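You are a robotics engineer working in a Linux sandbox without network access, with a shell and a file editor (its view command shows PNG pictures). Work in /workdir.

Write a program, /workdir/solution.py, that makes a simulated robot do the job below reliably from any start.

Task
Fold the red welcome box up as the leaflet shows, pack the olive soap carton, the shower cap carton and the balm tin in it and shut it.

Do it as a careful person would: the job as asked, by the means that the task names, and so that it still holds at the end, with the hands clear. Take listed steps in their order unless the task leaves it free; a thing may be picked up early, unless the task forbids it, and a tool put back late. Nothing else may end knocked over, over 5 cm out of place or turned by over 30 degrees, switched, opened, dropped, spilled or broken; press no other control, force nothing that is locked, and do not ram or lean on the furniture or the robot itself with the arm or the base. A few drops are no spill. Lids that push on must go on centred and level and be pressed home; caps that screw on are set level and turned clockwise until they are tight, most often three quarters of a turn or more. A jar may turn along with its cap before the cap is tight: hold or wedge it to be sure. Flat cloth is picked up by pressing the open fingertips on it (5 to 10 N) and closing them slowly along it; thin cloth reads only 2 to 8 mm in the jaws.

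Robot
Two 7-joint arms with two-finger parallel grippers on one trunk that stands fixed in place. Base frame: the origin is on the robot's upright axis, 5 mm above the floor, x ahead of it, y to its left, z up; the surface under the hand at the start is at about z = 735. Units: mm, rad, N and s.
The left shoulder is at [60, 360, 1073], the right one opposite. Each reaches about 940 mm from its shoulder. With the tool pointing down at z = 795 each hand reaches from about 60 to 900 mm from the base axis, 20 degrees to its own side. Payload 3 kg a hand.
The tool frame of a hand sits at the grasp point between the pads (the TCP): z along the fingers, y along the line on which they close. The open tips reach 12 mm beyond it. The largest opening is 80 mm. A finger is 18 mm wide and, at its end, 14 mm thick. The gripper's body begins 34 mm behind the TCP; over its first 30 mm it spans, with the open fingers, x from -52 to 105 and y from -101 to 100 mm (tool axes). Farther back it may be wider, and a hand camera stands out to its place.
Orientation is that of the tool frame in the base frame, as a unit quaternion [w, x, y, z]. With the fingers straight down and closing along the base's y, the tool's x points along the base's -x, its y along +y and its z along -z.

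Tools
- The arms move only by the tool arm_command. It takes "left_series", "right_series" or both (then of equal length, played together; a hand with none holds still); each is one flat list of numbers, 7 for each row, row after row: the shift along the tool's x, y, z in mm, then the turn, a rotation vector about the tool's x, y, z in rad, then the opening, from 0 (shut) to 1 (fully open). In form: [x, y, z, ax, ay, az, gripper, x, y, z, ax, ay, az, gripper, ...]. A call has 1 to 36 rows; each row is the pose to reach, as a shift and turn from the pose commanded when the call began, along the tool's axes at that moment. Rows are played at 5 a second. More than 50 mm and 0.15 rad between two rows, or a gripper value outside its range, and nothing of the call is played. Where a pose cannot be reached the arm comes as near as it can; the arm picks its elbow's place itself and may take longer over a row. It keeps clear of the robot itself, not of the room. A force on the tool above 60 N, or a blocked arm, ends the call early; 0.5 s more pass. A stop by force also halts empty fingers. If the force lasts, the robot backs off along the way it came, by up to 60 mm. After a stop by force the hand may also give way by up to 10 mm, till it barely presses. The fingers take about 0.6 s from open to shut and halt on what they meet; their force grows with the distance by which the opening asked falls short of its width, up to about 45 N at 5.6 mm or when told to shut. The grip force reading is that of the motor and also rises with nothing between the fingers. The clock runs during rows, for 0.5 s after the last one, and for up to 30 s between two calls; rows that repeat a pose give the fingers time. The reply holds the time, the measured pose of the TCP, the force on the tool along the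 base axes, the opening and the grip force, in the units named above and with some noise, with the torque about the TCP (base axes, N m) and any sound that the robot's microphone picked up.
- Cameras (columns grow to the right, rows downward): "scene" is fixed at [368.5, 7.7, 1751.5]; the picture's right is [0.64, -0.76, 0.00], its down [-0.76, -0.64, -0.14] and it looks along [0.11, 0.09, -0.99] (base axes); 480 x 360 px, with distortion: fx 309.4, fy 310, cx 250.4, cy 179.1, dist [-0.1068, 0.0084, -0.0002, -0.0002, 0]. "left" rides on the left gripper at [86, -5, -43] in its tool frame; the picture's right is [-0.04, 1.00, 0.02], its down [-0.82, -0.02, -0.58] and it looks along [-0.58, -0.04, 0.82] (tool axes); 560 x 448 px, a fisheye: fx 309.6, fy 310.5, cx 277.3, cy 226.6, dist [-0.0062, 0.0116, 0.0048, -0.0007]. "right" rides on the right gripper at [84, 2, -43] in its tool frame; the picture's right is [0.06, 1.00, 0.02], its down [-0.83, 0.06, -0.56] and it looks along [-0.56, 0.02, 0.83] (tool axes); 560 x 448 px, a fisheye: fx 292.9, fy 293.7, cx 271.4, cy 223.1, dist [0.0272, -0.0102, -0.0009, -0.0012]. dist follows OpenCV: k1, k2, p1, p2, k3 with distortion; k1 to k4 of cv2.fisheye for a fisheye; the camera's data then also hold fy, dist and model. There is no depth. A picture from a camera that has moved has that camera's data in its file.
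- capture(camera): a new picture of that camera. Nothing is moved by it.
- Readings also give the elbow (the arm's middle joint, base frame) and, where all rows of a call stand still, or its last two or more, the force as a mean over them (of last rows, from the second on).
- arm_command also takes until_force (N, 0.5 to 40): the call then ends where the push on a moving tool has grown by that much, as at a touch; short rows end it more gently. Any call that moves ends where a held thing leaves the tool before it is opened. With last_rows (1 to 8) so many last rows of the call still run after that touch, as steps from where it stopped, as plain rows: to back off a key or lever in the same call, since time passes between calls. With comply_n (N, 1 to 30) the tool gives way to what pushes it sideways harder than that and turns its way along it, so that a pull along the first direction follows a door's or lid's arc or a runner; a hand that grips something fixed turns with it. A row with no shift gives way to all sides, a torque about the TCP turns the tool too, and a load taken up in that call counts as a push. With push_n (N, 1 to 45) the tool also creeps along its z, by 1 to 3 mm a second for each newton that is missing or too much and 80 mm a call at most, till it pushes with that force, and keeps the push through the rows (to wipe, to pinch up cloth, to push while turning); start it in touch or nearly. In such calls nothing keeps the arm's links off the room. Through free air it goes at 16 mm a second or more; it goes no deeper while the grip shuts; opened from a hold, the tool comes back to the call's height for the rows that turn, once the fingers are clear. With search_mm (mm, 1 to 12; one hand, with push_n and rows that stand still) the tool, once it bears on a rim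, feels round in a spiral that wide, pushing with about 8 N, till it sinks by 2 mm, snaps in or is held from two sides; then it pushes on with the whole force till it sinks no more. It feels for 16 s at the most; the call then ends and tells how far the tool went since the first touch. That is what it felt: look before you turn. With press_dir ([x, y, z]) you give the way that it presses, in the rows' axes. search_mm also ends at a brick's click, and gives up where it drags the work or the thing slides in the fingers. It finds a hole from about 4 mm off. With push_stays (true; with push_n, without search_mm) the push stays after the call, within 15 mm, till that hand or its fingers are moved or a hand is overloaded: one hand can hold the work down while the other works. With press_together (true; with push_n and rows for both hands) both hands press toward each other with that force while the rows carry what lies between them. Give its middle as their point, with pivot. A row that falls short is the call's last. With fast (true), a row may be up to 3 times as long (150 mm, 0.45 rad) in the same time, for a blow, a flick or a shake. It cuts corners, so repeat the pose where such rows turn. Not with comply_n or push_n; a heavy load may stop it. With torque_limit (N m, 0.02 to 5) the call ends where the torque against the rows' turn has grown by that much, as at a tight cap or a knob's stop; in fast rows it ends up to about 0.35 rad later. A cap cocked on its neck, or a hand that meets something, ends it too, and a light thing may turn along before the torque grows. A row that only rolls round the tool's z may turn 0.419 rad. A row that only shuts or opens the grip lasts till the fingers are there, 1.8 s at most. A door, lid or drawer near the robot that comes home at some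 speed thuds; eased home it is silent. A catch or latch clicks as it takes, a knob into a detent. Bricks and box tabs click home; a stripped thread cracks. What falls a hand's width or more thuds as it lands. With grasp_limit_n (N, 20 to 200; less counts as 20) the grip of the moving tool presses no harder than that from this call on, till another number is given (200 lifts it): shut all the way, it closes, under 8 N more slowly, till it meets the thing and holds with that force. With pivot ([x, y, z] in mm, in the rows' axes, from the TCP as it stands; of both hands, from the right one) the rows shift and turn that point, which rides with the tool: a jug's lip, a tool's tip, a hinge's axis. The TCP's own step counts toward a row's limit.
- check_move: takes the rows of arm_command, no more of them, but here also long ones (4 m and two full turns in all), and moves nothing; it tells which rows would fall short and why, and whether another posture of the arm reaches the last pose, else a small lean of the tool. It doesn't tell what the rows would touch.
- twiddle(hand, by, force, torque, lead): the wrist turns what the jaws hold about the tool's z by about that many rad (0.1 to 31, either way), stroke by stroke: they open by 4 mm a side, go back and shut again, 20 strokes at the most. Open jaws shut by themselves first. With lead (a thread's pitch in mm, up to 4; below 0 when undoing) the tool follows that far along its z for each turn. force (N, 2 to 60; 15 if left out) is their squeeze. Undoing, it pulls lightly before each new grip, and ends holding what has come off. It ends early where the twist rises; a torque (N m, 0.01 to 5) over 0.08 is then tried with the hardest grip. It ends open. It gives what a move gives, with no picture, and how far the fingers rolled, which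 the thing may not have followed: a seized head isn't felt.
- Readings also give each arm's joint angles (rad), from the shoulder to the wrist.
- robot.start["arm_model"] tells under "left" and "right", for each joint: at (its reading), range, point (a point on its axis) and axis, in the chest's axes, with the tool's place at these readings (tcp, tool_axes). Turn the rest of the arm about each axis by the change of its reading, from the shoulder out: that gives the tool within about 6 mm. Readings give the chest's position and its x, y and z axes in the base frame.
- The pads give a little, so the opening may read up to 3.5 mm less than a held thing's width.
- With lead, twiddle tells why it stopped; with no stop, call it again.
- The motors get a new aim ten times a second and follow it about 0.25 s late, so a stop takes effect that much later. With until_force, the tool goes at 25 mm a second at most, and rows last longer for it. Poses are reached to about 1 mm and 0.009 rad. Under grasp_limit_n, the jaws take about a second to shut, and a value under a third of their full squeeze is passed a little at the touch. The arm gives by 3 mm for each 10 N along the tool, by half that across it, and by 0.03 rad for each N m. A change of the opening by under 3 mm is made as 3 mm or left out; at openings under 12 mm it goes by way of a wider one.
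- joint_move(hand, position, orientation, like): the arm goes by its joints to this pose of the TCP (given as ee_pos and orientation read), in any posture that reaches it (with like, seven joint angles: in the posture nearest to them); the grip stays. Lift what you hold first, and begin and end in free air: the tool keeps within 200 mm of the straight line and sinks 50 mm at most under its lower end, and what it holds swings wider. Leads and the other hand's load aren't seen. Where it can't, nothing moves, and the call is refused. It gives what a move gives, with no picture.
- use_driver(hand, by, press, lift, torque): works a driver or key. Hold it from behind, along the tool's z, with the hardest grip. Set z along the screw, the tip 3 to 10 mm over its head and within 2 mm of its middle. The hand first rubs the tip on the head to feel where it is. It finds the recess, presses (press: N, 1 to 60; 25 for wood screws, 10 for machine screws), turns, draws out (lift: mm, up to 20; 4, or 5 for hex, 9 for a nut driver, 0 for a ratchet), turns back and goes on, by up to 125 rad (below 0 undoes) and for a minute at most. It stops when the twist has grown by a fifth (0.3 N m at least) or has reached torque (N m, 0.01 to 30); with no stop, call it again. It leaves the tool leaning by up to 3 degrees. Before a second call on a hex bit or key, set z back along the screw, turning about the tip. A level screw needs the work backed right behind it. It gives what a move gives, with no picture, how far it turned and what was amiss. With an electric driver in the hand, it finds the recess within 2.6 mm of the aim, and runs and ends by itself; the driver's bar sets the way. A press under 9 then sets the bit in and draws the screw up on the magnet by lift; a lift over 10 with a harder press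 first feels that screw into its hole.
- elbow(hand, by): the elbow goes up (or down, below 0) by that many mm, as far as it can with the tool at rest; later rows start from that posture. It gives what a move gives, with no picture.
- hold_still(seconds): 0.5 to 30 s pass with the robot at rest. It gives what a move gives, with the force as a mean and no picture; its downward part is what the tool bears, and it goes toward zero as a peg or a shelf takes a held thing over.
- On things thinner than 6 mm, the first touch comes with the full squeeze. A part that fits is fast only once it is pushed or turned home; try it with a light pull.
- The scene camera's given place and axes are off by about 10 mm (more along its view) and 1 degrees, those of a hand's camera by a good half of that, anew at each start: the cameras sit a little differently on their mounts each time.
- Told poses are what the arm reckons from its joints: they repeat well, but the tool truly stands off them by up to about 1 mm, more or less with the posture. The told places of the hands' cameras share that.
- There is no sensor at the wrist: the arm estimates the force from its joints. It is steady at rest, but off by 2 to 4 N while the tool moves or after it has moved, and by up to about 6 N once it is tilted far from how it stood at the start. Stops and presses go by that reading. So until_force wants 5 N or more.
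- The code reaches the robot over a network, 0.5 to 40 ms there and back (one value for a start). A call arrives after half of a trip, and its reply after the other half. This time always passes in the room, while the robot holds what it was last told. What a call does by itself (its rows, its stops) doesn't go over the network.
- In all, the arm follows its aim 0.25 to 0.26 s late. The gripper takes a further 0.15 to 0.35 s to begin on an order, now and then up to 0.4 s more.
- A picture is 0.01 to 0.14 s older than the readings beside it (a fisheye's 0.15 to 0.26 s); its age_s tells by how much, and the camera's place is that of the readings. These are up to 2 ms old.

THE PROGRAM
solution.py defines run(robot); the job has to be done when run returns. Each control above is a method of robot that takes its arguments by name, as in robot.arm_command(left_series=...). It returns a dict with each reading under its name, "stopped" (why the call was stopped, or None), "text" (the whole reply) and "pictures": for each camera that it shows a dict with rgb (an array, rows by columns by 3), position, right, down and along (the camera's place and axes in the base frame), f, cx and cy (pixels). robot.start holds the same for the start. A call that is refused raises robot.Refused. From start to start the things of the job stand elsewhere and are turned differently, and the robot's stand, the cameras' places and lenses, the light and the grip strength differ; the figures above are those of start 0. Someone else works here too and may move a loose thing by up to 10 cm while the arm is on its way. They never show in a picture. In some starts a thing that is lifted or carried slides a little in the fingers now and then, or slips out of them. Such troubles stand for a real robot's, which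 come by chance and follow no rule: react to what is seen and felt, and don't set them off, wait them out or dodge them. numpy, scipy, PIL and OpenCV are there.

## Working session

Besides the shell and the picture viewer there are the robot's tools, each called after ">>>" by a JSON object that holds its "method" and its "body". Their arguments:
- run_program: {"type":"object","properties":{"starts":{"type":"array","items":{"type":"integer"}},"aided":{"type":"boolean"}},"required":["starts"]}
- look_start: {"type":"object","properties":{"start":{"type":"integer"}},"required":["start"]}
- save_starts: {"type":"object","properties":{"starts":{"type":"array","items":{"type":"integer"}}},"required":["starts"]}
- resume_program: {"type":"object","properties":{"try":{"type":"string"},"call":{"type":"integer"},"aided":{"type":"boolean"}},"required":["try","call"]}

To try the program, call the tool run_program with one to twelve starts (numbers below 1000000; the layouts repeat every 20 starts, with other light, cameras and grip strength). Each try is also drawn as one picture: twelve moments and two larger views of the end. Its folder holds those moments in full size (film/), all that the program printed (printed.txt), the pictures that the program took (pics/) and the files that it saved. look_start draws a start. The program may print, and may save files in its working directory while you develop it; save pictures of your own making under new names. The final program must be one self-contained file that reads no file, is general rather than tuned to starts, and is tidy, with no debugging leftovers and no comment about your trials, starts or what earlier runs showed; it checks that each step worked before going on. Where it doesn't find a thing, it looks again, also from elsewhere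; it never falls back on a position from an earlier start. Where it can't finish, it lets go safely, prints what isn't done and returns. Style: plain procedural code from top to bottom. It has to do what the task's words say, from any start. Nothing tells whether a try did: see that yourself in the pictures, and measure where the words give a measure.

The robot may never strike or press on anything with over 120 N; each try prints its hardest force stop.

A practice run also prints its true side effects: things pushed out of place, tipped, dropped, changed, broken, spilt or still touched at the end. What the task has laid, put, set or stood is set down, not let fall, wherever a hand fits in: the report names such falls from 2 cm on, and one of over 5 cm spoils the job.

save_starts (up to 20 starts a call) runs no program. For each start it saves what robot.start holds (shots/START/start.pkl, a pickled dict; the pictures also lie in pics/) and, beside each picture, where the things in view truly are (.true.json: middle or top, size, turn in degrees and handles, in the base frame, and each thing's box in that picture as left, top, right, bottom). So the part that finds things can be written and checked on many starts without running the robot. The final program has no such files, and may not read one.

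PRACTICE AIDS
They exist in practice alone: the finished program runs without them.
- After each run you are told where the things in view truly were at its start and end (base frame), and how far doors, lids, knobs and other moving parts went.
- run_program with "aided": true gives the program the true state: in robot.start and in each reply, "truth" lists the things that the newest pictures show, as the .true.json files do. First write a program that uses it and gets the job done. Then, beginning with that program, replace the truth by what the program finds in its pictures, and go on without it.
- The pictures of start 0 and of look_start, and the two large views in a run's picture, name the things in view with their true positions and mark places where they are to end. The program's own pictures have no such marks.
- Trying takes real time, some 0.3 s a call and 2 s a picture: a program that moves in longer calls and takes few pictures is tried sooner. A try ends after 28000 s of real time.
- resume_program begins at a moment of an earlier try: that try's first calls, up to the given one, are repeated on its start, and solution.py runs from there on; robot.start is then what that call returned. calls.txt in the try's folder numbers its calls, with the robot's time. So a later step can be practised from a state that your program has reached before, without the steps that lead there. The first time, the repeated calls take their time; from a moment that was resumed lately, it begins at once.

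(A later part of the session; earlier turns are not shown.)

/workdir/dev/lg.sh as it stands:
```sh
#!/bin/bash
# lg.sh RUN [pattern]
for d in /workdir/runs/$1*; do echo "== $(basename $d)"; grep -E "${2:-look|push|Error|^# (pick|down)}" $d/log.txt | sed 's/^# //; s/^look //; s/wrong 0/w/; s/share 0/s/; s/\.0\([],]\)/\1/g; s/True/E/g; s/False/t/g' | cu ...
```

```bash
cd /workdir && cat src/40_see.py src/50_place.py
```

```text
# ---------------------------------------------------------------- seeing the box

def as_view(hand, picture):
    return dict(picture, hand=hand, rgb=picture["rgb"].astype(np.float32),
                axes=np.stack([picture["right"], picture["down"], picture["along"]], axis=1))


def snap(hands):
    pause(0.5)
    return [as_view(hand, state["robot"].capture(camera=hand)["pictures"][hand]) for hand in hands]


def eye(view, trims=None):
    """The camera's place and axes, corrected by what was learnt about its mount."""
    trim = (trims or state["trims"])[view["hand"]]
    return view["position"] + view["axes"] @ trim[:3], view["axes"] @ turn(trim[3:], 1.0)


def project(view, points, trims=None):
    place, axes = eye(view, trims)
    local = (points - place) @ axes
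    radius = np.hypot(local[..., 0], local[..., 1]) + 1e-9
    angle = np.arctan2(radius, local[..., 2])
    square = np.minimum(angle, 1.2) ** 2
    k = view["dist"]
    scale = angle * (1 + square * (k[0] + square * (k[1] + square * (k[2] + square * k[3])))) / radius
    return np.stack([view["f"] * local[..., 0] * scale + view["cx"], view["fy"] * local[..., 1] * scale + view["cy"]], axis=-1)


def in_picture(view, pixels):
    height, width = view["rgb"].shape[:2]
    column, row = pixels[..., 0], pixels[..., 1]
    lit = np.hypot(column - view["cx"], row - view["cy"]) < 0.52 * width
    return lit & (column > 2) & (column < width - 3) & (row > 2) & (row < height - 3)


def colours_at(view, pixels):
    pixels = pixels.astype(np.float32)
    return cv2.remap(view["rgb"], pixels[..., 0], pixels[..., 1], cv2.INTER_LINEAR)


def redness(colours):
    return (colours[..., 0] - colours[..., 1]) / (colours[..., 0] + colours[..., 1] + 12.0)


def tint_of(colours):
    """Red and blue against green, which light and shade hardly change."""
    logs = np.log(colours + 6.0)
    return logs[..., ::2] - logs[..., 1:2]


def from_above(view, height, xs=MAP_X, ys=MAP_Y):
    """The picture laid out on a level plane, and which cells of the plane it covers."""
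    pixels = project(view, np.stack(np.meshgrid(xs, ys, [height], indexing="ij"), axis=-1)[:, :, 0])
    return colours_at(view, pixels), in_picture(view, pixels)


def flat_blank(x, y, z, yaw):
    return dict({name: 0.0 for name in PANELS if name != "base"}, x=x, y=y, z=z, yaw=yaw, tipped=0.0)


def footprint(box):
    cells = np.zeros((MAP_X.size, MAP_Y.size), np.uint8)
    for name, (rotation, shift) in panel_frames(box).items():
        corners = np.array(PANELS[name][3]) @ rotation[:, :2].T + shift
        cv2.fillConvexPoly(cells, np.round((corners[:, 1::-1] - [MAP_Y[0], MAP_X[0]]) / CELL).astype(np.int32), 1)
    return cells


def find_blank(views, height):
    """The flat blank's rough place, by matching its outline with what is red on the table; None if it isn't there."""
    votes = np.zeros((MAP_X.size, MAP_Y.size), np.float32)
    for view in views:
        colours, seen = from_above(view, height)
        votes += seen * np.where(redness(colours) > 0.33, 1.5, -1.0)
    votes = np.pad(np.clip(votes, -1, 1), 80)
    best = (0.0, None)
    for yaw in range(-180, 180, 4):
        shape = footprint(flat_blank(MAP_X[80], MAP_Y[80], height, yaw))[:161, :161].astype(np.float32)
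        scores = cv2.matchTemplate(votes, 2 * shape - cv2.dilate(shape, np.ones((9, 9))), cv2.TM_CCORR) / shape.sum()
        row, column = np.unravel_index(scores.argmax(), scores.shape)
        if scores.max() > best[0]:
            best = (scores.max(), flat_blank(MAP_X[row], MAP_Y[column], height, yaw))
    return best[1] if best[0] > 0.8 else None


def bare_table(view):
    """The cells in which this view shows the table's top, whose tint it learns from the cells around the blank."""
    colours, seen = from_above(view, state["box"]["z"])
    colours = cv2.GaussianBlur(colours, (0, 0), 0.8)
    tint, light = tint_of(colours), colours[..., 1]
    away = ndimage.distance_transform_edt(1 - footprint(state["box"])) * CELL
    ring = seen & (away > 12) & (away < 60) & (redness(colours) < 0.15)
    if ring.sum() < 400:
        return np.zeros_like(seen)
    ring &= tint[..., 0] < np.percentile(tint[ring][:, 0], 20) + 0.08
    usual = state["table tint"][view["hand"]] = np.median(tint[ring], axis=0)
    alike = seen & np.all(np.abs(tint - usual) < [0.1, 0.3], axis=-1) & (light > 0.2 * np.median(light[ring]))
    return ndimage.binary_opening(alike, iterations=2)


def map_table(views):
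    """Note the table's near edge and, for each cell, the distance to the nearest thing other than the blank."""
    box = state["box"]
    blank = ndimage.binary_dilation(footprint(box), iterations=3)
    parts, _ = ndimage.label(np.any([bare_table(view) for view in views], axis=0) | blank)
    free = parts == np.median(parts[blank])
    cells = np.stack(np.meshgrid(MAP_X, MAP_Y, indexing="ij"), axis=-1)
    rim = cells[free & ~np.roll(free, 1, axis=0) & ~blank & (np.abs(cells[..., 1] - box["y"]) < 450)]
    lines = [(level(skew)[:2], offset) for skew in np.arange(-25, 25, 0.5) for offset in level(skew) @ to_world((0, 40, 0)) - np.arange(40, 350, 2)]
    state["edge"] = max(lines, key=lambda line: np.sum(np.abs(rim @ line[0] - line[1]) < 4))
    free = ~ndimage.binary_opening(~free & (on_table(cells) > 15), iterations=2)
    state["room"] = (ndimage.distance_transform_edt(free) - ndimage.distance_transform_edt(~free)) * CELL


def room_at(points):
    cells = (np.asarray(points)[..., :2] - [MAP_X[0], MAP_Y[0]]) / CELL
    return ndimage.map_coordinates(state["room"], np.moveaxis(cells, -1, 0), order=1, mode="nearest")


def on_table(points):
    """How far points lie behind the table's near edge."""
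    return np.asarray(points)[..., :2] @ state["edge"][0] - state["edge"][1]


def rim_samples():
    """Points along both rims of every panel: panel numbers, points and directions, in the flat blank."""
    samples = []
    for number, (_, _, _, outline) in enumerate(PANELS.values()):
        for start, end in zip(np.array(outline), np.roll(outline, -1, axis=0)):
            length = np.linalg.norm(end - start)
            way = (end - start) / length
            for along in np.linspace(4, length - 4, int(length / 6)):
                samples += [(number, *(start + along * way), face, *way, 0.0) for face in (-CARD / 2, CARD / 2)]
    samples = np.array(samples)
    return samples[:, 0].astype(int), samples[:, 1:4], samples[:, 4:]


def placed(box, numbers, points):
    frames = list(panel_frames(box).values())
    rotations, shifts = np.array([frame[0] for frame in frames]), np.array([frame[1] for frame in frames])
    return np.einsum("nij,nj->ni", rotations[numbers], points) + shifts[numbers]


def first_hits(box, place, targets):
    """For rays from `place` through `targets`: the number of the panel met first (-1 for none) and where (1 at the target)."""
    nearest = np.full(len(targets), np.inf)
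    numbers = np.full(len(targets), -1)
    for number, (name, (rotation, shift)) in enumerate(panel_frames(box).items()):
        corners = np.array(PANELS[name][3])
        edges = np.roll(corners, -1, axis=0) - corners
        normals = np.vstack([np.stack([edges[:, 1], -edges[:, 0], 0 * edges[:, 0]], axis=1), UP, -UP])
        limits = np.append(np.sum(normals[:-2, :2] * corners, axis=1), [CARD / 2, CARD / 2])
        slopes = (targets - place) @ rotation @ normals.T + 1e-12
        crossings = (limits - normals @ rotation.T @ (place - shift)) / slopes
        enters = np.where(slopes < 0, crossings, 0.0).max(axis=1)
        hit = (enters < np.where(slopes > 0, crossings, np.inf).min(axis=1)) & (enters < nearest)
        nearest[hit], numbers[hit] = enters[hit], number
    return numbers, nearest


def outline_matches(view, box, span):
    """Pair the rim points that stand against the background with the red border within `span` pixels of them."""
    numbers, points, ways = rim_samples()
    place = eye(view)[0]
    spots = placed(box, numbers, points)
    ahead = placed(box, numbers, points + ways)
    across = np.cross(ahead - spots, spots - place)
    across /= np.linalg.norm(across, axis=1, keepdims=True)
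    covered = {step: first_hits(box, place, spots + step * across)[0] >= 0 for step in (-5.0, -2.5, -0.2, 0.2, 2.5, 5.0)}
    outward = sum(way * (covered[-0.2 * way] & covered[-2.5 * way] & ~covered[0.2 * way] & ~covered[2.5 * way] & ~covered[5.0 * way]) for way in (1, -1))
    pixels = project(view, spots)
    normals = (project(view, ahead) - pixels)[:, ::-1] * [1, -1]
    normals *= np.sign(np.sum(normals * (project(view, spots + across * outward[:, None]) - pixels), axis=1, keepdims=True))
    keep = (outward != 0) & in_picture(view, pixels)
    if not keep.any():
        return numbers[:0], points[:0], pixels[:0], normals[:0], numbers[:0]
    numbers, points, pixels, normals = numbers[keep], points[keep], pixels[keep], normals[keep]
    normals /= np.linalg.norm(normals, axis=1, keepdims=True)

    steps = np.arange(-span - 3, span + 3.1, 0.5)
    tracks = pixels[:, None] + steps[:, None] * normals[:, None]
    colours = colours_at(view, tracks)
    red, seen = redness(colours), in_picture(view, tracks)
    fall = (red[:, :-12] + red[:, 4:-8] - red[:, 8:-4] - red[:, 12:]) / 2
    fall *= (red[:, 2:-10] > 0.3) & (red[:, 12:] < 0.25) & seen[:, 12:] & seen[:, :-12]
    best = np.argmax(fall * (1 - 0.4 * np.abs(steps[6:-6]) / span), axis=1)
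    rows = np.arange(len(best))
    excess = (colours[..., 0] - colours[..., 1])[rows[:, None], best[:, None] + np.arange(13)]
    inside, outside = excess[:, :3].mean(axis=1, keepdims=True), excess[:, -2:].mean(axis=1, keepdims=True)
    share = np.clip((excess - outside) / np.maximum(inside - outside, 1.0), 0, 1)
    found = pixels + (steps[best] - 0.25 + 0.5 * share.sum(axis=1))[:, None] * normals
    good = fall[rows, best] > 0.2
    return numbers[good], points[good], found[good], normals[good], numbers


def fit_box(views, box, spreads, spans=(14, 7, 3, 3), trim=False):
    """Fit the box's outline to the views.  `spreads` names what may change and how sure it was before.

    With `trim` the cameras' mounts are fitted too.  Gives the box and the share of its outline that was found in place.
    """
    names = list(spreads)
    prior = np.array([box[name] for name in names] + [0.0] * 12 * trim)
    spread = np.array(list(spreads.values()) + [6.0, 6.0, 6.0, 0.6, 0.6, 0.6] * 2 * trim)
    values = np.concatenate([prior[:len(names)]] + [state["trims"][hand] for hand in HANDS if trim])

    def unpack(values):
        return dict(box, **dict(zip(names, values))), dict(zip(HANDS, values[-12:].reshape(2, 6))) if trim else state["trims"]

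    def misses(values):
        trial, trims = unpack(values)
        return np.concatenate([np.sum((project(view, placed(trial, numbers, points), trims) - found) * normals, axis=1)
                               for view, (numbers, points, found, normals, _) in zip(views, matches)])

    for span in spans:
        matches = [outline_matches(view, unpack(values)[0], span) for view in views]
        for _ in range(3):
            miss = misses(values)
            slopes = np.stack([misses(values + 0.01 * unit) - miss for unit in np.eye(len(values))], axis=1) / 0.01
            weights = 0.5 / (1 + (miss / (0.25 * span)) ** 2)
            values = values - np.linalg.solve(slopes.T @ (slopes * weights[:, None]) + np.diag(spread ** -2.0),
                                              slopes.T @ (weights * miss) + (values - prior) / spread ** 2)
        state["trims"] = unpack(values)[1]
    return unpack(values)[0], np.sum(np.abs(misses(values)) < 1.5) / max(1, sum(len(match[4]) for match in matches))


def search_box(views, box, ranges):
    """Try place, turn and the angles in `ranges`, one after the other, for the best cover of what is red in the views.

    Gives the box and the share of its silhouette that is wrong.
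    """
    outlines = [np.array(panel[3]) for panel in PANELS.values()]
    outlines = [np.concatenate([corners + part * (np.roll(corners, -1, axis=0) - corners) for part in (0, 0.25, 0.5, 0.75)], axis=1).reshape(-1, 2) for corners in outlines]
    numbers = np.concatenate([np.full(len(outline), number) for number, outline in enumerate(outlines)])
    points = np.pad(np.concatenate(outlines), ((0, 0), (0, 1)))
    votes = []
    for view in views:
        red = redness(cv2.blur(view["rgb"], (3, 3))[::2, ::2])
        votes.append(np.select([red > 0.28, red < -0.01], [1.0, -1.0], -0.2))

    def silhouettes(trial):
        spots = placed(trial, numbers, points)
        masks = [np.zeros(vote.shape, np.uint8) for vote in votes]
        for view, mask in zip(views, masks):
            eighths = np.round(4 * project(view, spots)).astype(np.int32)
            for number in range(len(PANELS)):
                cv2.fillPoly(mask, [eighths[numbers == number]], 1, shift=3)
        return masks

    def score(trial):
        change = sum(abs(trial[name] - box[name]) for name in ranges)
        return sum(vote[mask > 0].sum() for vote, mask in zip(votes, silhouettes(trial))) - 0.7 * change

    limits = {name: (box[name] - reach, box[name] + reach) for name, reach in (("x", 130), ("y", 130), ("yaw", 60))}
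    best = box
    for width in (1.0, 1.0, 0.5, 0.3, 0.2, 0.1, 0.1, 1.0, 0.1, 0.05, 0.05, 0.03):
        for name, (low, high) in dict(limits, **ranges).items():
            values = np.linspace(max(low, best[name] - width * (high - low)), min(high, best[name] + width * (high - low)), 17)
            best = max([best] + [dict(best, **{name: value}) for value in values], key=score)
    masks = silhouettes(best)
    wrong = sum(np.sum((vote < -0.5) & (mask > 0)) + np.sum((vote > 0) & (cv2.dilate(mask, np.ones((31, 31))) > mask)) for vote, mask in zip(votes, masks))
    return best, wrong / max(1, sum(int(mask.sum()) for mask in masks))


# ---------------------------------------------------------------- finding the blank and turning it to the hands

def within_reach(hand, point, reach=740.0):
    way = np.append(point[:2] - SHOULDER[hand], 0.0)
    return point + way * (np.clip(np.linalg.norm(way), 300.0, reach) / np.linalg.norm(way) - 1)


def survey():
    """Find the blank, fit the cameras' mounts to it and map the table."""
    for x, y in ((460, 240), (560, 330), (420, 60)):
        move({"left": [(np.array([x, y, TABLE + 340]), attitude(180, (20, 0)), 80)],
              "right": [(np.array([400, -200, TABLE + 320]), attitude(200), 80)]})
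        views = snap(HANDS)
        box = find_blank(views, TABLE)
        if box:
            break
    else:
        raise RuntimeError("the flat box was not found")
    middle = to_world((0, 40, 290), box)
    for left, right, lean in ((120, 290, 0), (60, 200, 0), (90, 245, 30)):
        move({"left": [(within_reach("left", middle + (150 - 4 * lean) * level(left)), attitude(left, -lean * level(left)), 80)],
              "right": [(within_reach("right", middle + (190 + 6 * lean) * level(right)), attitude(right), 80)]})
        views += snap(HANDS[::-1])
    state["box"], state["share"] = fit_box(views, box, {"x": 30, "y": 30, "z": 15, "yaw": 8}, (20, 10, 5, 3, 3), trim=True)
    note('survey', state['share'], state["box"], state["trims"])
    map_table(views)


def blank_is_known():
    return state["share"] > 0.6


def crowding(places, yaw, needs):
    """For places (x, y) of the box: how far each (u, v, room, depth) of `needs` lacks room from other things and depth on the table."""
    needs = np.asarray(needs, float)
    points = np.asarray(places)[..., None, :] + needs[:, :2] @ turn(UP, yaw)[:2, :2].T
    return np.maximum(0.0, np.concatenate([needs[:, 2] - room_at(points), needs[:, 3] - on_table(points)], axis=-1))


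def best_place(job):
    """The place for a job where the box and the hands have room and the wrists are in easy reach, away from the room's wall."""
    yaws, box_needs, hand_needs, wrists = STATIONS[job]
    places = np.mgrid[350:950:8.0, -100:500:8.0].reshape(2, -1).T
    options = []
    for yaw in yaws:
        costs = np.sum(crowding(places, yaw, box_needs + hand_needs) ** 2, axis=1) + 2 * abs(yaw - yaws[0])
        for hand in HANDS:
            for wrist in wrists[hand]:
                spots = places + turn(UP, yaw)[:2, :2] @ wrist
                reach = np.linalg.norm(spots - SHOULDER[hand], axis=1)
                costs += np.maximum((reach - 590) / 45, (560 - reach) / 55) ** 4 + (np.maximum(RIGHTMOST - spots[:, 1], 0) / 8) ** 2
        options.append((costs.min(), *places[costs.argmin()], yaw))
    note('place', job, min(options))
    _, x, y, yaw = min(options)
    return {"x": x, "y": y, "yaw": wrap(yaw, state["box"]["yaw"])}


def sliding_way(goal, needs):
    """Places of the box from where it lies to the goal, clear of the other things."""
    box = state["box"]
    count = int(abs(goal["yaw"] - box["yaw"]) / 8 + np.hypot(goal["x"] - box["x"], goal["y"] - box["y"]) / 40) + 4
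    straight = np.linspace([box["x"], box["y"], box["yaw"]], [goal["x"], goal["y"], goal["yaw"]], count)

    def places(bends):
        return [dict(box, x=x, y=y, yaw=yaw) for x, y, yaw in straight + np.pad(bends.reshape(-1, 2), ((1, 1), (0, 1)))]

    def costs(bends):
        steps = np.diff(np.pad(bends.reshape(-1, 2), ((1, 1), (0, 0))), axis=0)
        lacks = np.array([crowding((place["x"], place["y"]), place["yaw"], needs) for place in places(bends)])
        borne = np.linspace(lacks[0].max(), lacks[-1].max(), count)[:, None]
        return np.concatenate([0.5 * steps.ravel(), np.diff(steps, axis=0).ravel(), 2 * np.maximum(lacks - borne, 0).ravel()])

    return places(least_squares(costs, np.ones(2 * count - 4), x_scale=10.0, diff_step=0.01, max_nfev=30).x)


def pushing_spots():
    """Where fingertips can move the flat blank: points, the ways into the card there, and which lie on its edge and not on its face."""
    _, points, ways = (part[::6] for part in rim_samples())
    points, inward = points * [1, 1, 0], np.cross(UP, ways)
    free = np.all([(first_hits(flat_blank(0, 0, 0, 0), 1e4 * UP, points + depth * inward + aside * ways)[0] >= 0) == (depth > 0)
                   for depth, width in ((4, 8), (-6, 18), (-30, 18)) for aside in (-width, width)], axis=0)
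    points, inward = points[free], inward[free]
    return np.vstack([points, points + 22 * inward]), np.vstack([inward, inward]), np.repeat([True, False], len(points))


def pushing_heading(hand, inward):
    """In the box frame: the heading at which the hand lies along an edge, its camera away from the other hand."""
    usual = 180 - 45 * SIDE[hand] - state["box"]["yaw"]
    return (bearing(inward) - usual + 90) % 180 + usual - 90


def can_push(hand, point, inward, place):
    heading = pushing_heading(hand, inward)
    parts = to_world(point - 12 * inward + [[0, 0, 0], 110 * level(heading), 105 * level(heading + 90), 105 * level(heading - 90)], place)
    in_reach = 320 < np.linalg.norm(parts[0, :2] - SHOULDER[hand]) < 770 and abs(heading + place["yaw"] - MID_HEADING[hand]) < 135
    return in_reach and on_table(parts[0]) > 12 and np.all(room_at(parts) > [22, -15, -15, -15])


def stays_on(spots, before, after):
    """For each pair of spots: whether fingers there take the blank from one place to the next without sliding along its edge."""
    points, inward, on_edge = spots
    middle, gyration = np.array([0.0, 50.0, 0.0]), 135.0
    push = (to_world(middle, after) - to_world(middle, before)) @ turn(UP, before["yaw"])
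    twist = gyration * np.radians(after["yaw"] - before["yaw"])
    between, half = (points[:, None] + points) / 2 - middle, (points[:, None] - points) / 2
    length = np.linalg.norm(half, axis=-1, keepdims=True) + 1
    couple = np.cross(UP, half) * (gyration * twist - np.cross(between, push)[..., 2:]) / (2 * length ** 2)
    squeezes = np.linspace(-0.9, 0.9, 19)[:, None, None, None] * np.hypot(np.linalg.norm(push), twist) * half / length
    shares = couple + squeezes * np.outer(on_edge, on_edge)[..., None]
    left, right = (np.sum(force * way, axis=-1) > cosd(24) * np.linalg.norm(force, axis=-1)
                   for force, way in ((push / 2 + shares, inward[:, None]), (push / 2 - shares, inward)))
    return np.any((left | ~on_edge[:, None]) & (right | ~on_edge), axis=0)


def best_push(way):
    """Each hand's spot for moving the blank far along its way, and the places gone through.  Fingers on its face may slip."""
    spots = points, inward, on_edge = pushing_spots()
    apart = points[:, None] - points
    going, steps = np.linalg.norm(apart, axis=-1) > 220, -1
    for before, place in zip([None] + way, way):
        going = going & np.outer(*([can_push(hand, *spot, place) for spot in zip(points, inward)] for hand in HANDS))
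        going &= apart @ level(100 - place["yaw"]) > 130
        if before:
            going &= stays_on(spots, before, place)
        steps = steps + going
    sureness = np.where(on_edge, 1.0, 0.45)
    pair = np.unravel_index(np.argmax((steps + 0.2 * ndimage.uniform_filter(1.0 * steps)) * np.outer(sureness, sureness)), steps.shape)
    return {hand: [part[index] for part in spots] for hand, index in zip(HANDS, pair)}, way[:steps[pair] + 1]


def push_blank(spots, way):
    """Set the fingertips down at their spots and move the blank along the way."""
    if len(way) < 2:
        raise RuntimeError("the hands have no room to move the blank")
    rotations = {hand: attitude(pushing_heading(hand, inward)) for hand, (_, inward, _) in spots.items()}
    travel({hand: pose(point - 15 * on_edge * inward + 12 * UP, rotations[hand], 0) for hand, (point, inward, on_edge) in spots.items()}, 120)
    paths = {}
    for hand, (point, inward, on_edge) in spots.items():
        if not feel({hand: -22 * UP}):
            raise RuntimeError("the table was not felt")
        tip = point - 8.5 * on_edge * inward + (to_box(measured(hand)[0])[2] + (1.0 if on_edge else -2.5)) * UP
        tips = [tip] * len(way) + [tip + 4 * UP - 6 * on_edge * inward]
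        paths[hand] = [(to_world(tip, place), turn(UP, place["yaw"]) @ rotations[hand], 0) for tip, place in zip(tips, way + way[-1:])]
    note('push', [(np.round(p[:2]).tolist(), bool(e)) for p, _, e in spots.values()], round(way[-1]['yaw'] - way[0]['yaw']))
    move(paths, speed=20)
    state["box"] = way[-1]
    rise(HANDS)


def look(ranges, v=50.0):
    """Look at the box from both hands' sides and fit its place and the angles named in `ranges`."""
    box = state["box"]
    height = max(170.0, placed(box, *rim_samples()[:2])[:, 2].max() - box["z"] + 70)
    heading = np.clip(wrap(box["yaw"] + 10, 60), 45, 85)
    headings = {"left": heading, "right": heading + 170}
    travel({hand: (within_reach(hand, to_world((0, v, height)) + 150 * level(headings[hand])), attitude(headings[hand]), 80) for hand in HANDS}, height)
    untwist(HANDS)
    views = state["views"] = snap(HANDS)
    rough, wrong = search_box(views, box, ranges)
    spreads = dict({"x": 20, "y": 20, "yaw": 8}, **{name: 8 for name in ranges})
    fits = [fit_box(views, guess, spreads) for guess in (box, rough)]
    state["box"], state["share"] = fits[0] if fits[0][1] > fits[1][1] - 0.03 else fits[1]
    seen(views, box, ranges, rough, wrong, fits)


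def lies_ready():
    box, goal = state["box"], best_place("walls")
    return abs(goal["yaw"] - box["yaw"]) < 5 and np.hypot(goal["x"] - box["x"], goal["y"] - box["y"]) < 15


def lay_out():
    """Slide the flat blank to where both hands can work on its sides."""
    for _ in range(10):
        look({})
        if lies_ready():
            break
        push_blank(*best_push(sliding_way(best_place("walls"), FLAT_NEEDS)))
```

```bash
cd /workdir && cat src/60_fold.py
```

```text
# ---------------------------------------------------------------- folding

def leading_corner(rotation, way, opening=0.0):
    """The outer corner of the fingertips (tool axes) that lies farthest along `way`."""
    corners = [np.array([x, y * (opening / 2 + 13), 0.0]) for x in (-8.5, 8.5) for y in (-1, 1)]
    return max(corners, key=lambda corner: rotation @ corner @ way)


def facing_in(hand, lean=0.0):
    """A hand at its own side of the box, its camera and its wrist's lean pointing away from the other hand."""
    heading = 90 - 90 * SIDE[hand]
    return attitude(heading, lean * level(heading))


def press(hand, force, by=(0.0, 0.0, 0.0)):
    """Lower the fingertips onto the card under them and hold it down, drawing it by `by` (box frame)."""
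    if not feel({hand: -20 * UP}):
        raise RuntimeError("the card was not under the holding hand")
    hold_down(hand, force, to_world(by) - to_world((0, 0, 0)))


def folding_pose(fold, angle, radius, lean=0.0):
    """A finger's corner on the outer face of a panel that stands at `angle` about a crease on the table."""
    outward = level(fold["outward"])
    rotation = attitude(fold["heading"], lean * outward)
    along, normal = cosd(angle) * outward + sind(angle) * UP, sind(angle) * outward - cosd(angle) * UP
    spot = leading_corner(rotation, -normal if angle > 90 else -outward, fold["opening"])
    return pose(fold["crease"] + UP * CARD / 2 + radius * along + normal * CARD / 2, rotation, fold["opening"], spot)


def before_edge(fold):
    return shifted(folding_pose(fold, 0, fold["width"] + 9), 7 * UP)


def bite_edge(hand, fold, lifted):
    """Press a finger's upright corner into a flat panel's edge and lift that off the table, to the angle `lifted`."""
    outward = level(fold["outward"])
    if not feel({hand: -17 * UP}, speed=6) or to_box(measured(hand)[0])[2] > 4:
        raise RuntimeError("the table was not felt before the card's edge")
    fold["crease"] = fold["crease"] + UP * to_box(state[hand][0])[2]
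    move({hand: [folding_pose(fold, 0, fold["width"] - BITE - 1)]}, speed=12)
    fold["crease"] = fold["crease"] + outward * (outward @ (to_box(measured(hand)[0]) - to_box(folding_pose(fold, 0, fold["width"])[0])))
    move({hand: [folding_pose(fold, angle, fold["width"] - BITE) for angle in np.linspace(0, lifted, 7)]}, speed=12)


def carry_over(hand, fold, final, dwell):
    """Carry a lifted panel on past upright to `final`, let the crease set, and let the panel come back."""
    angles = np.append(np.arange(36, final, 6), final)
    radii = np.interp(angles, [50, 100], [fold["width"] - BITE, 31])
    move({hand: [folding_pose(fold, angle, radius, np.interp(angle, [40, 110], [0, 15])) for angle, radius in zip(angles, radii)]}, speed=30)
    pause(dwell)
    move({hand: [folding_pose(fold, angle, 33, 15) for angle in np.linspace(final, 65, 7)]}, speed=60)


def fold_up(hand, holder, panel, v, final, dwell):
    """Fold up this hand's side wall or wing, while the other hand holds down the panel that it hangs on."""
    sign = SIDE[hand]
    _, crease, _, outline = PANELS[panel + "+"]
    fold = {"crease": np.array([sign * crease[0], v, 0]), "width": max(u for u, _ in outline) - crease[0],
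            "outward": 90 - 90 * sign, "heading": 55 - 90 * sign, "opening": 72}
    aside, lean = (50, 10) if panel == "side" else (44, 15)
    travel({holder: pose((-sign * aside, v, CARD + 10), facing_in(holder, lean), 50), hand: before_edge(fold)}, 90)
    press(holder, 26)
    bite_edge(hand, fold, 30)
    carry_over(hand, fold, final, dwell)
    rise([hand])
    rise([holder], 90)
    state["box"][panel + MARK[sign]] = 0.57 * final


def fold_sides():
    for hand, holder in (HANDS, HANDS[::-1]):
        if state["box"]["side" + MARK[SIDE[hand]]] < 75:
            fold_up(hand, holder, "side", 0, 149, 10)


def sides_stand():
    look({"side+": (0, 100), "side-": (0, 100)})
    return min(state["box"]["side+"], state["box"]["side-"]) >= 75


def on_side_wall(hand, v, lean):
    """A hold astride this hand's side wall, leaning toward the lid: (panel, point, rotation)."""
    sign = SIDE[hand]
    return "side" + MARK[sign], (sign * 114, v, 0), turn((0, sign, 0), 90) @ attitude(90, (0, lean))


def on_flap():
    return "flap", (0, 262, 0), turn((-1, 0, 0), 90) @ DOWN


def holding(hold, box, opening):
    rotation, shift = panel_frames(box)[hold[0]]
    return rotation @ hold[1] + shift, rotation @ hold[2], opening


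def pinch(hand, hold, height=100.0, opening=44.0):
    ready = holding(hold, state["box"], opening)
    travel({hand: shifted(ready, -36 * ready[1][:, 2])}, height)
    move({hand: [ready]}, speed=25, until_force=15)
    if not 0.2 < set_jaws(hand, 0, grasp_limit_n=200) < 6:
        raise RuntimeError("the card is not in the jaws")


def let_go(hand, opening=36, back=70):
    set_jaws(hand, opening)
    move({hand: [shifted(state[hand], -back * state[hand][1][:, 2])]}, speed=120)


def lead(hand, hold, stages):
    move({hand: [holding(hold, stage, 0) for stage in stages]}, speed=70, spin=21)
    state["box"] = stages[-1]


def carry(hand, hold, goal):
    """Tip or fold the box by the panel that the hand holds, till its angles are as `goal` says."""
    box = state["box"]
    count = 1 + int(max(abs(goal[key] - box[key]) for key in goal) / 8)
    lead(hand, hold, [dict(box, **{key: box[key] + step / count * (goal[key] - box[key]) for key in goal}) for step in range(1, count + 1)])


def slide_to(job, hold):
    """Slide the box, by the panel that the left hand holds, to the best place for a job."""
    lead("left", hold, sliding_way(best_place(job), STATIONS[job][1])[1:])


def fold_ear(hand, end, final):
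    """Sweep the ear at the front (end -1) or back (end 1) of this hand's side wall round to `final`.

    The fingers lean away from the ear, so that only their tips push it, low down, where it doesn't tilt the wall.
    """
    sign = SIDE[hand]
    crease = panel_point("side" + MARK[sign], sign * 104, end * 63.1)
    path = []
    for angle in np.append(-35, np.linspace(0, final, 15)):
        along, normal = np.array([-sign * sind(angle), end * cosd(angle), 0]), np.array([sign * cosd(angle), end * sind(angle), 0])
        rotation = attitude(90 - 90 * sign, (sign * np.interp(angle, [0, 90, 130, 160], [7, 18, 18, 6]), end * np.interp(angle, [0, 60, 100, 140], [5, 15, 15, 8])))
        spot = (np.interp(angle, [70, 110], [-8.5, 8.5]), sign * end * np.interp(angle, [0, 40], [3, 13]), 0)
        lift = np.interp(angle, [10, 90], [0, 12])
        path.append(pose(crease + 40 * along + normal * CARD / 2 + lift * UP, rotation, 0, spot))
    travel({hand: path[0]}, 75)
    move({hand: path}, speed=60)
    pause(3)
    move({hand: path[:7:-2]}, speed=100)
    rise([hand], 55)
    state["box"][("front ear" if end < 0 else "back ear") + MARK[sign]] = 85.0


def fold_ears_of(hand, holder):
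    hold = on_side_wall(holder, 0, 20)
    travel({hand: pose((SIDE[hand] * 170, -50, 100), facing_in(hand, 6), 0)}, 80)
    state["box"][hold[0]] = 73.0
    pinch(holder, hold)
    for end in (-1, 1):
        fold_ear(hand, end, 160)
    travel({hand: pose((SIDE[hand] * 190, 0, 100), facing_in(hand, 6), 0)}, 80)
    carry(holder, hold, {hold[0]: 92})
    let_go(holder)
    state["box"].update({hold[0]: 84.0, "side" + MARK[SIDE[hand]]: 74.0})


def fold_ears():
    for hand, holder in (HANDS[::-1], HANDS):
        if min(state["box"][name] for name in EARS if name.endswith(MARK[SIDE[hand]])) < 45:
            fold_ears_of(hand, holder)


def ears_are_in():
    look({name: (0, 100) for name in EARS + ["side+", "side-"]}, 20)
    return min(state["box"][name] for name in EARS) >= 45


def rolling_pose(fold, wall, roll, radius, heading, lean, opening=None):
    """The inner finger on the inner wall's outer face, with the front wall at `wall` and the rest bent over by `roll`.

    Without an opening given, the outer finger lies against the upright front wall.
    """
    def way(angle):
        return np.array([0, -cosd(angle), sind(angle)])

    knuckle = UP * CARD / 2 + 51 * way(wall) + 6.8 * way(wall + min(0.83 * roll, 93))
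    normal = way(wall + roll - 90)
    rotation = attitude(heading, lean * level(-90))
    corner = knuckle + radius * way(wall + roll) + normal * CARD / 2
    inner = corner - 13 * rotation[:, 1]
    if wall + roll > 120:
        inner += normal * max(0.0, (corner - inner) @ normal)
    if opening is None:
        opening = (inner[1] + 2) / cosd(lean)
    return pose(fold["crease"] + inner, rotation, opening, (8.5, opening / 2, 0))


def loosen_front(fold):
    """Lift the front wall by its edge till its crease gives a little, so that the edge stays off the table for a fingertip to get under it."""
    travel({"right": before_edge(fold)}, 90)
    bite_edge("right", fold, 12)
    move({"right": [folding_pose(fold, angle, fold["width"] - np.interp(angle, [12, 45], [BITE, 3])) for angle in range(15, 44, 4)]}, speed=25)


def raise_front(fold):
    """Stand the front wall up against the ears."""
    travel({"right": before_edge(fold)}, 40)
    bite_edge("right", fold, 12)
    stages = [(18, 45, 145, 6), (25, 44.5, 145, 14), (32, 43.5, 145, 22), (42, 41, 150, 22), (54, 38, 160, 22), (64, 36, 170, 22),
              (74, 30, 180, 22), (80, 13, 180, 22), (90, 13, 180, 22)]
    move({"right": [rolling_pose(fold, wall, 0, radius, heading, lean, 70) for wall, radius, heading, lean in stages]}, speed=25, spin=15)


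def crease_wall_top(fold):
    """Bend the top of the front wall over, pressing so close to it that its outer crease gives and not the inner one."""
    move({"right": [rolling_pose(fold, 90, roll, np.interp(roll, [30, 80], [13, 24]), 180, 22, 70) for roll in range(10, 91, 10)]}, speed=12)
    push_down("right", 16)
    pause(4)
    move({"right": [rolling_pose(fold, 90, roll, radius, 180, 22, 70) for roll, radius in ((60, 22), (68, 42), (90, 44))]}, speed=25)
    move({"right": [rolling_pose(fold, 90, 100, 44, 180, 22, opening) for opening in np.linspace(62, 43, 6)]}, speed=8, spin=12)


def regain_front(fold, wall, roll):
    """Bring a front wall that is creased, but has sprung back, upright again."""
    fold["crease"] = fold["crease"] + [0, BITE, 0]
    path = [rolling_pose(fold, angle, roll, 44, 180, 22, 43) for angle in np.linspace(wall, 90, 8)]
    travel({"right": shifted(path[0], backward(-8) + 3 * UP)}, 110)
    move({"right": path}, speed=15, until_force=25)


def astride_front(fold, opening, height):
    return pose(fold["crease"] + [8.5, opening / 2 - 2, height], attitude(180), opening)


def roll_front(fold):
    """Roll the inner wall down over the ears, and take it and the front wall deep into the jaws."""
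    let_go("left", 30, 130)
    move({"right": [rolling_pose(fold, 90, roll, radius, 180, lean) for roll, radius, lean in np.linspace((100, 44, 22), (150, 37, 0), 11)]}, speed=10, spin=10, until_force=30)
    move({"right": [astride_front(fold, *stage) for stage in ((32, 24), (38, 20), (40, 12))]}, speed=10, wait=2, until_force=30)
    move({"right": [astride_front(fold, opening, 12) for opening in range(36, 11, -4)]}, speed=5)


def squeeze_front(tries):
    """Squeeze the inner wall against the ears, with a new grip each time that it sticks on the floor.  Tells whether it is there."""
    for _ in range(tries - 1):
        width = set_jaws("right", 0, grasp_limit_n=200)
        if width < 1.5 * CARD:
            raise RuntimeError("the front wall is not in the jaws")
        if width < DOUBLE_WALL:
            return True
        set_jaws("right", width + 7)
    return set_jaws("right", 0) < DOUBLE_WALL


def lock_front(fold):
    """Bring the inner wall over its slots and push it down with the palm, gripping lightly, till both tabs click home."""
    state["clicks"] = 0
    for loose, gripped in ((9, 35), (15, 42), (20, 45), (20, 45), (15, 45)):
        if squeeze_front(5):
            follow({"right": [astride_front(fold, 14, 12)]}, wait=2)
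            push_down("right", loose)
            squeeze_front(3)
            set_jaws("right", 0, grasp_limit_n=20)
            push_down("right", gripped)
        follow({"right": [astride_front(fold, 20, 12)]}, wait=2)
        if state["clicks"] > 1:
            push_down("right", 25)
            break
    follow({"right": [shifted(astride_front(fold, 40, 14), 0.0, 60)]}, wait=2)
    rise(["right"], 100)
    state["box"].update({name: 90.0 for name in ("front wall", "wall top", "inner wall", "side+", "side-", "front ear+", "front ear-")})


def fold_front():
    fold = {"crease": np.array([20.0, -66.6, 0]), "width": 107.4, "outward": -90, "heading": 145, "opening": 70}
    hold = on_side_wall("left", 34, 28)
    travel({"right": pose((-160, -140, 150), attitude(180), 70)}, 150)
    state["box"]["side+"] = 90.0
    pinch("left", hold)
    slide_to("front", hold)
    roll = state["box"]["wall top"] + state["box"]["inner wall"]
    if roll > 80:
        regain_front(fold, state["box"]["front wall"], min(roll, 120))
    else:
        loosen_front(dict(fold))
        raise_front(fold)
        crease_wall_top(fold)
    roll_front(fold)
    lock_front(fold)


def front_is_locked():
    look({name: (0, 90) for name in (["front wall"] if state["clicks"] else ["front wall", "wall top", "inner wall", "side+", "side-"])}, 20)
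    return state["clicks"] > 0 and state["box"]["front wall"] > 80


def fold_back():
    """Tip the tray over its back crease, so that the table folds the back wall, and set it down again."""
    hold = on_side_wall("left", -25, -35)
    park()
    pinch("left", hold)
    slide_to("back", hold)
    carry("left", hold, {"tipped": 92, "back wall": 92})
    pause(6)
    carry("left", hold, {"tipped": 0, "back wall": 52})
    let_go("left", 30, 100)


def back_is_creased():
    look({"back wall": (0, 70)}, 80)
    return state["box"]["back wall"] > 25


def fold_flap():
    """Take the raised lid by its flap, lay it flat, bend the flap over and turn the wings toward the hands."""
    park()
    pinch("left", on_flap(), 230)
    carry("left", on_flap(), {"tipped": state["box"]["back wall"], "lid": 0, "flap": 90})
    carry("left", on_flap(), {"flap": 116})
    pause(4)
    carry("left", on_flap(), {"flap": 88})
    slide_to("wings", on_flap())
    let_go("left", 56)
    state["box"]["flap"] = 70.0


def is_turned_for(job):
    return min(abs(wrap(state["box"]["yaw"] - yaw)) for yaw in STATIONS[job][0]) < 15


def flap_is_bent():
    look({"back wall": (0, 70), "tipped": (0, 70), "flap": (0, 100)}, 150)
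    return state["box"]["flap"] > 45 and abs(state["box"]["back wall"] - state["box"]["tipped"]) < 6 and is_turned_for("wings")


def fold_wings():
    for hand, holder in (HANDS, HANDS[::-1]):
        if state["box"]["wing" + MARK[SIDE[hand]]] < 82:
            fold_up(hand, holder, "wing", 197, 162, 5)


def wings_stand():
    look({"back wall": (0, 70), "tipped": (0, 70), "flap": (0, 100), "wing+": (0, 115), "wing-": (0, 115)}, 150)
    return min(state["box"]["wing+"], state["box"]["wing-"]) >= 82


def set_tray_down():
    """Turn the box by its flap so that its front is toward the right hand, and rock it back onto its base."""
    park()
    state["box"]["flap"] = 86.0
    pinch("left", on_flap(), 150, 60)
    slide_to("lid", on_flap())
    carry("left", on_flap(), {"tipped": 0, "flap": 70})
    let_go("left")


def stands_on_base():
    look({"back wall": (0, 70), "tipped": (0, 70), "flap": (0, 100)}, 80)
    upright = state["box"]["tipped"] < 5
    if upright:
        state["box"].update({"back wall": state["box"]["back wall"] - state["box"]["tipped"], "tipped": 0.0})
    return upright and is_turned_for("lid")
```

```bash
cd /workdir && bash dev/lg.sh 064 '^# |Error' | head -90
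```

```text
== 064_start53
262 pack
262 pack oliv
item oliv 7.8 [446.2, -182.2, -23.6, 66.9, 43.8, 20.2]
item show 7.0 [521.1, -226.4, 47.3, 59.6, 39.1, 17.8]
item balm 4.9 [596, -261, -1304, 41.4, 41.4, 17.9]
item oliv 8.9 [446.5, -181.2, 156.6, 66.3, 45, 20.5]
item show 10.9 [521.9, -225.3, 47.8, 58.5, 38.6, 17]
item balm 19.3 [595.3, -258.7, -62203.8, 41.8, 41.8, 17.2]
pick {'place': [446.5, -181.2], 'heading': 156.6, 'width': 45, 'opening': 63, 'room': 9, 'height': 11.4}
down [-3.03634038  2.85413191 23.1320606 ] 0.0
pack oliv w.104 s.82 0.82 x=576(-1,0) y=-29(-1,-1) yaw=0(0,0) BW=36
lies oliv [0.73 0.71]
292 pack show
item oliv 7.7 [556.7, -42.3, 91.3, 64.8, 41.9, 19.7]
item show 6.3 [521.5, -226.6, 47.3, 59.6, 39, 17.8]
item balm 4.0 [596.1, -261, -18277.9, 41.5, 41.5, 17.9]
item oliv 176.3 [596.2, -350.9, -17.6, 53.3, 40.3, 18]
item show 2.2 [521, -224.4, 46.7, 59.7, 38.7, 17.8]
item balm 2.8 [596.3, -259.1, -21230.1, 42.4, 42.4, 18]
pick {'place': [521, -224.4], 'heading': 136.7, 'width': 59.7, 'opening': 77.7, 'room': 9, 'height': 12.0}
inhand 3684 [ 3.3 -1.9 -5. ] 79.6 0.0
inhand 2274 [19.8 -0.6 -5. ] 62.6 0.0
inhand 3524 [ 4.7 -1.5 -5. ] 62.6 0.1
inhand 2271 [19.3  0.1 -5. ] 61.5 0.1
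inhand 3611 [ 4. -1. -5.] 61.5 0.1
inhand 2237 [20.   0.2 -5. ] 60.5 0.0
inhand 3600 [ 4.  -0.7 -5. ] 60.5 0.1
inhand 3657 [ 3.9 -1.2 -5. ] 59.8 1.4
down [-52.32341404   1.70974232  53.33186853] 59.8
pack show w.119 s.53 0.82 x=578(-3,0) y=-10(-20,-1) yaw=-4(+4,0) BW=36(0,0)
lies oliv [0.77 0.71]
lies show [0.48 0.79]
349 pack balm
item oliv 31.8 [562.8, -20.6, 91.5, 64.1, 36.6, 18.6]
item show 37.1 [520.3, -28.4, 92.1, 54.7, 16.8, 35.2]
item balm 4.0 [596.3, -260.9, -33168.1, 41.5, 41.5, 17.9]
item oliv 84.7 [700.5, -349.1, 8.2, 50.5, 38.7, 18.2]
item show inf None
item balm 3.0 [595.2, -259.4, -569.7, 42, 42, 17.8]
pick {'place': [595.2, -259.4], 'heading': 165.3, 'width': 42, 'opening': 60, 'room': 9, 'height': 12.3}
down [49.71150327  2.47480207  7.83191661] 0.0
pack balm w.132 s.84 0.84 x=579(0,0) y=-10(-1,-1) yaw=-4(0,0) BW=36(0,0)
lies oliv [0.77 0.71]
lies show [0.46 0.8 ]
lies balm [0. 0.]
NoneType: None
378 pack+
378 pack balm
item oliv 39.5 [559.5, -21.6, 89.2, 65.1, 41.5, 19.2]
item show 45.6 [520.7, -30.1, 93.8, 55.8, 17, 34.7]
item balm 31.8 [627.1, -85.1, 11421886.3, 42.8, 42.8, 18.2]
item oliv 12.8 [560, -22, 89.3, 65.6, 41.1, 19.6]
item show 25.4 [521.3, -29, 90.9, 57.6, 35.1, 17.8]
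item balm 52.5 [862.1, -362.1, -181334448.6, 42.7, 42.7, 17.9]
item oliv 23.6 [562.6, -23.7, 89.1, 65.5, 36.2, 19.2]
item show 48.3 [523.3, -33.4, 84.3, 56.5, 16.3, 33.3]
item balm 37.4 [537.2, 48, -5274777.2, 40.5, 40.5, 17.7]
item oliv 6.3 [559.8, -23.5, 88.4, 65, 42, 19.9]
item show 26.2 [519.5, -30.9, 83.8, 55.1, 19.2, 39.7]
item balm 53.2 [624, -109.7, 28679819.8, 43.3, 43.3, 17.9]
Traceback (most recent call last):
RuntimeError: the balm tin was not found
pack balm w.132 s.84 0.84 x=579(0,0) y=-10(-1,-1) yaw=-4(0,0) BW=36(0,0)
lies oliv [0.73 0.71]
lies show [0.39 0.79]
NoneType: None
402 pack++
402 pack balm
item oliv 37.7 [562.4, -20.9, 89.5, 62.6, 37.6, 18.6]
item show 37.1 [520.5, -28.2, 92.3, 55, 16.8, 35]
item balm 36.3 [625.4, -84.3, -38560717.4, 41.1, 41.1, 17.8]
item oliv 19.9 [560.2, -21.3, 92.3, 65.3, 40.5, 19.6]
item show 34.8 [520.4, -32.5, 96.1, 58.4, 18.8, 39.7]
item balm 32.1 [624.2, -86.2, 97811811.1, 41.9, 41.9, 18]
item oliv 22.2 [562.4, -23.7, 87.9, 65.4, 37.2, 19.2]
item show 48.2 [522.5, -33, 86, 57.2, 16.1, 33.2]
item balm 10.0 [856.6, -222, -57733.1, 44.8, 44.8, 18]
item oliv 100.8 [809.4, -318.1, 27.2, 70.3, 18.5, 37.2]
item show inf None
item balm 72.2 [945.9, -8.1, -3622617095.9, 40.8, 40.8, 17.2]
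Traceback (most recent call last):
RuntimeError: a hand met something on its way
Traceback (most recent call last):
RuntimeError: a hand could not reach its place
NoneType: None
428 end
```

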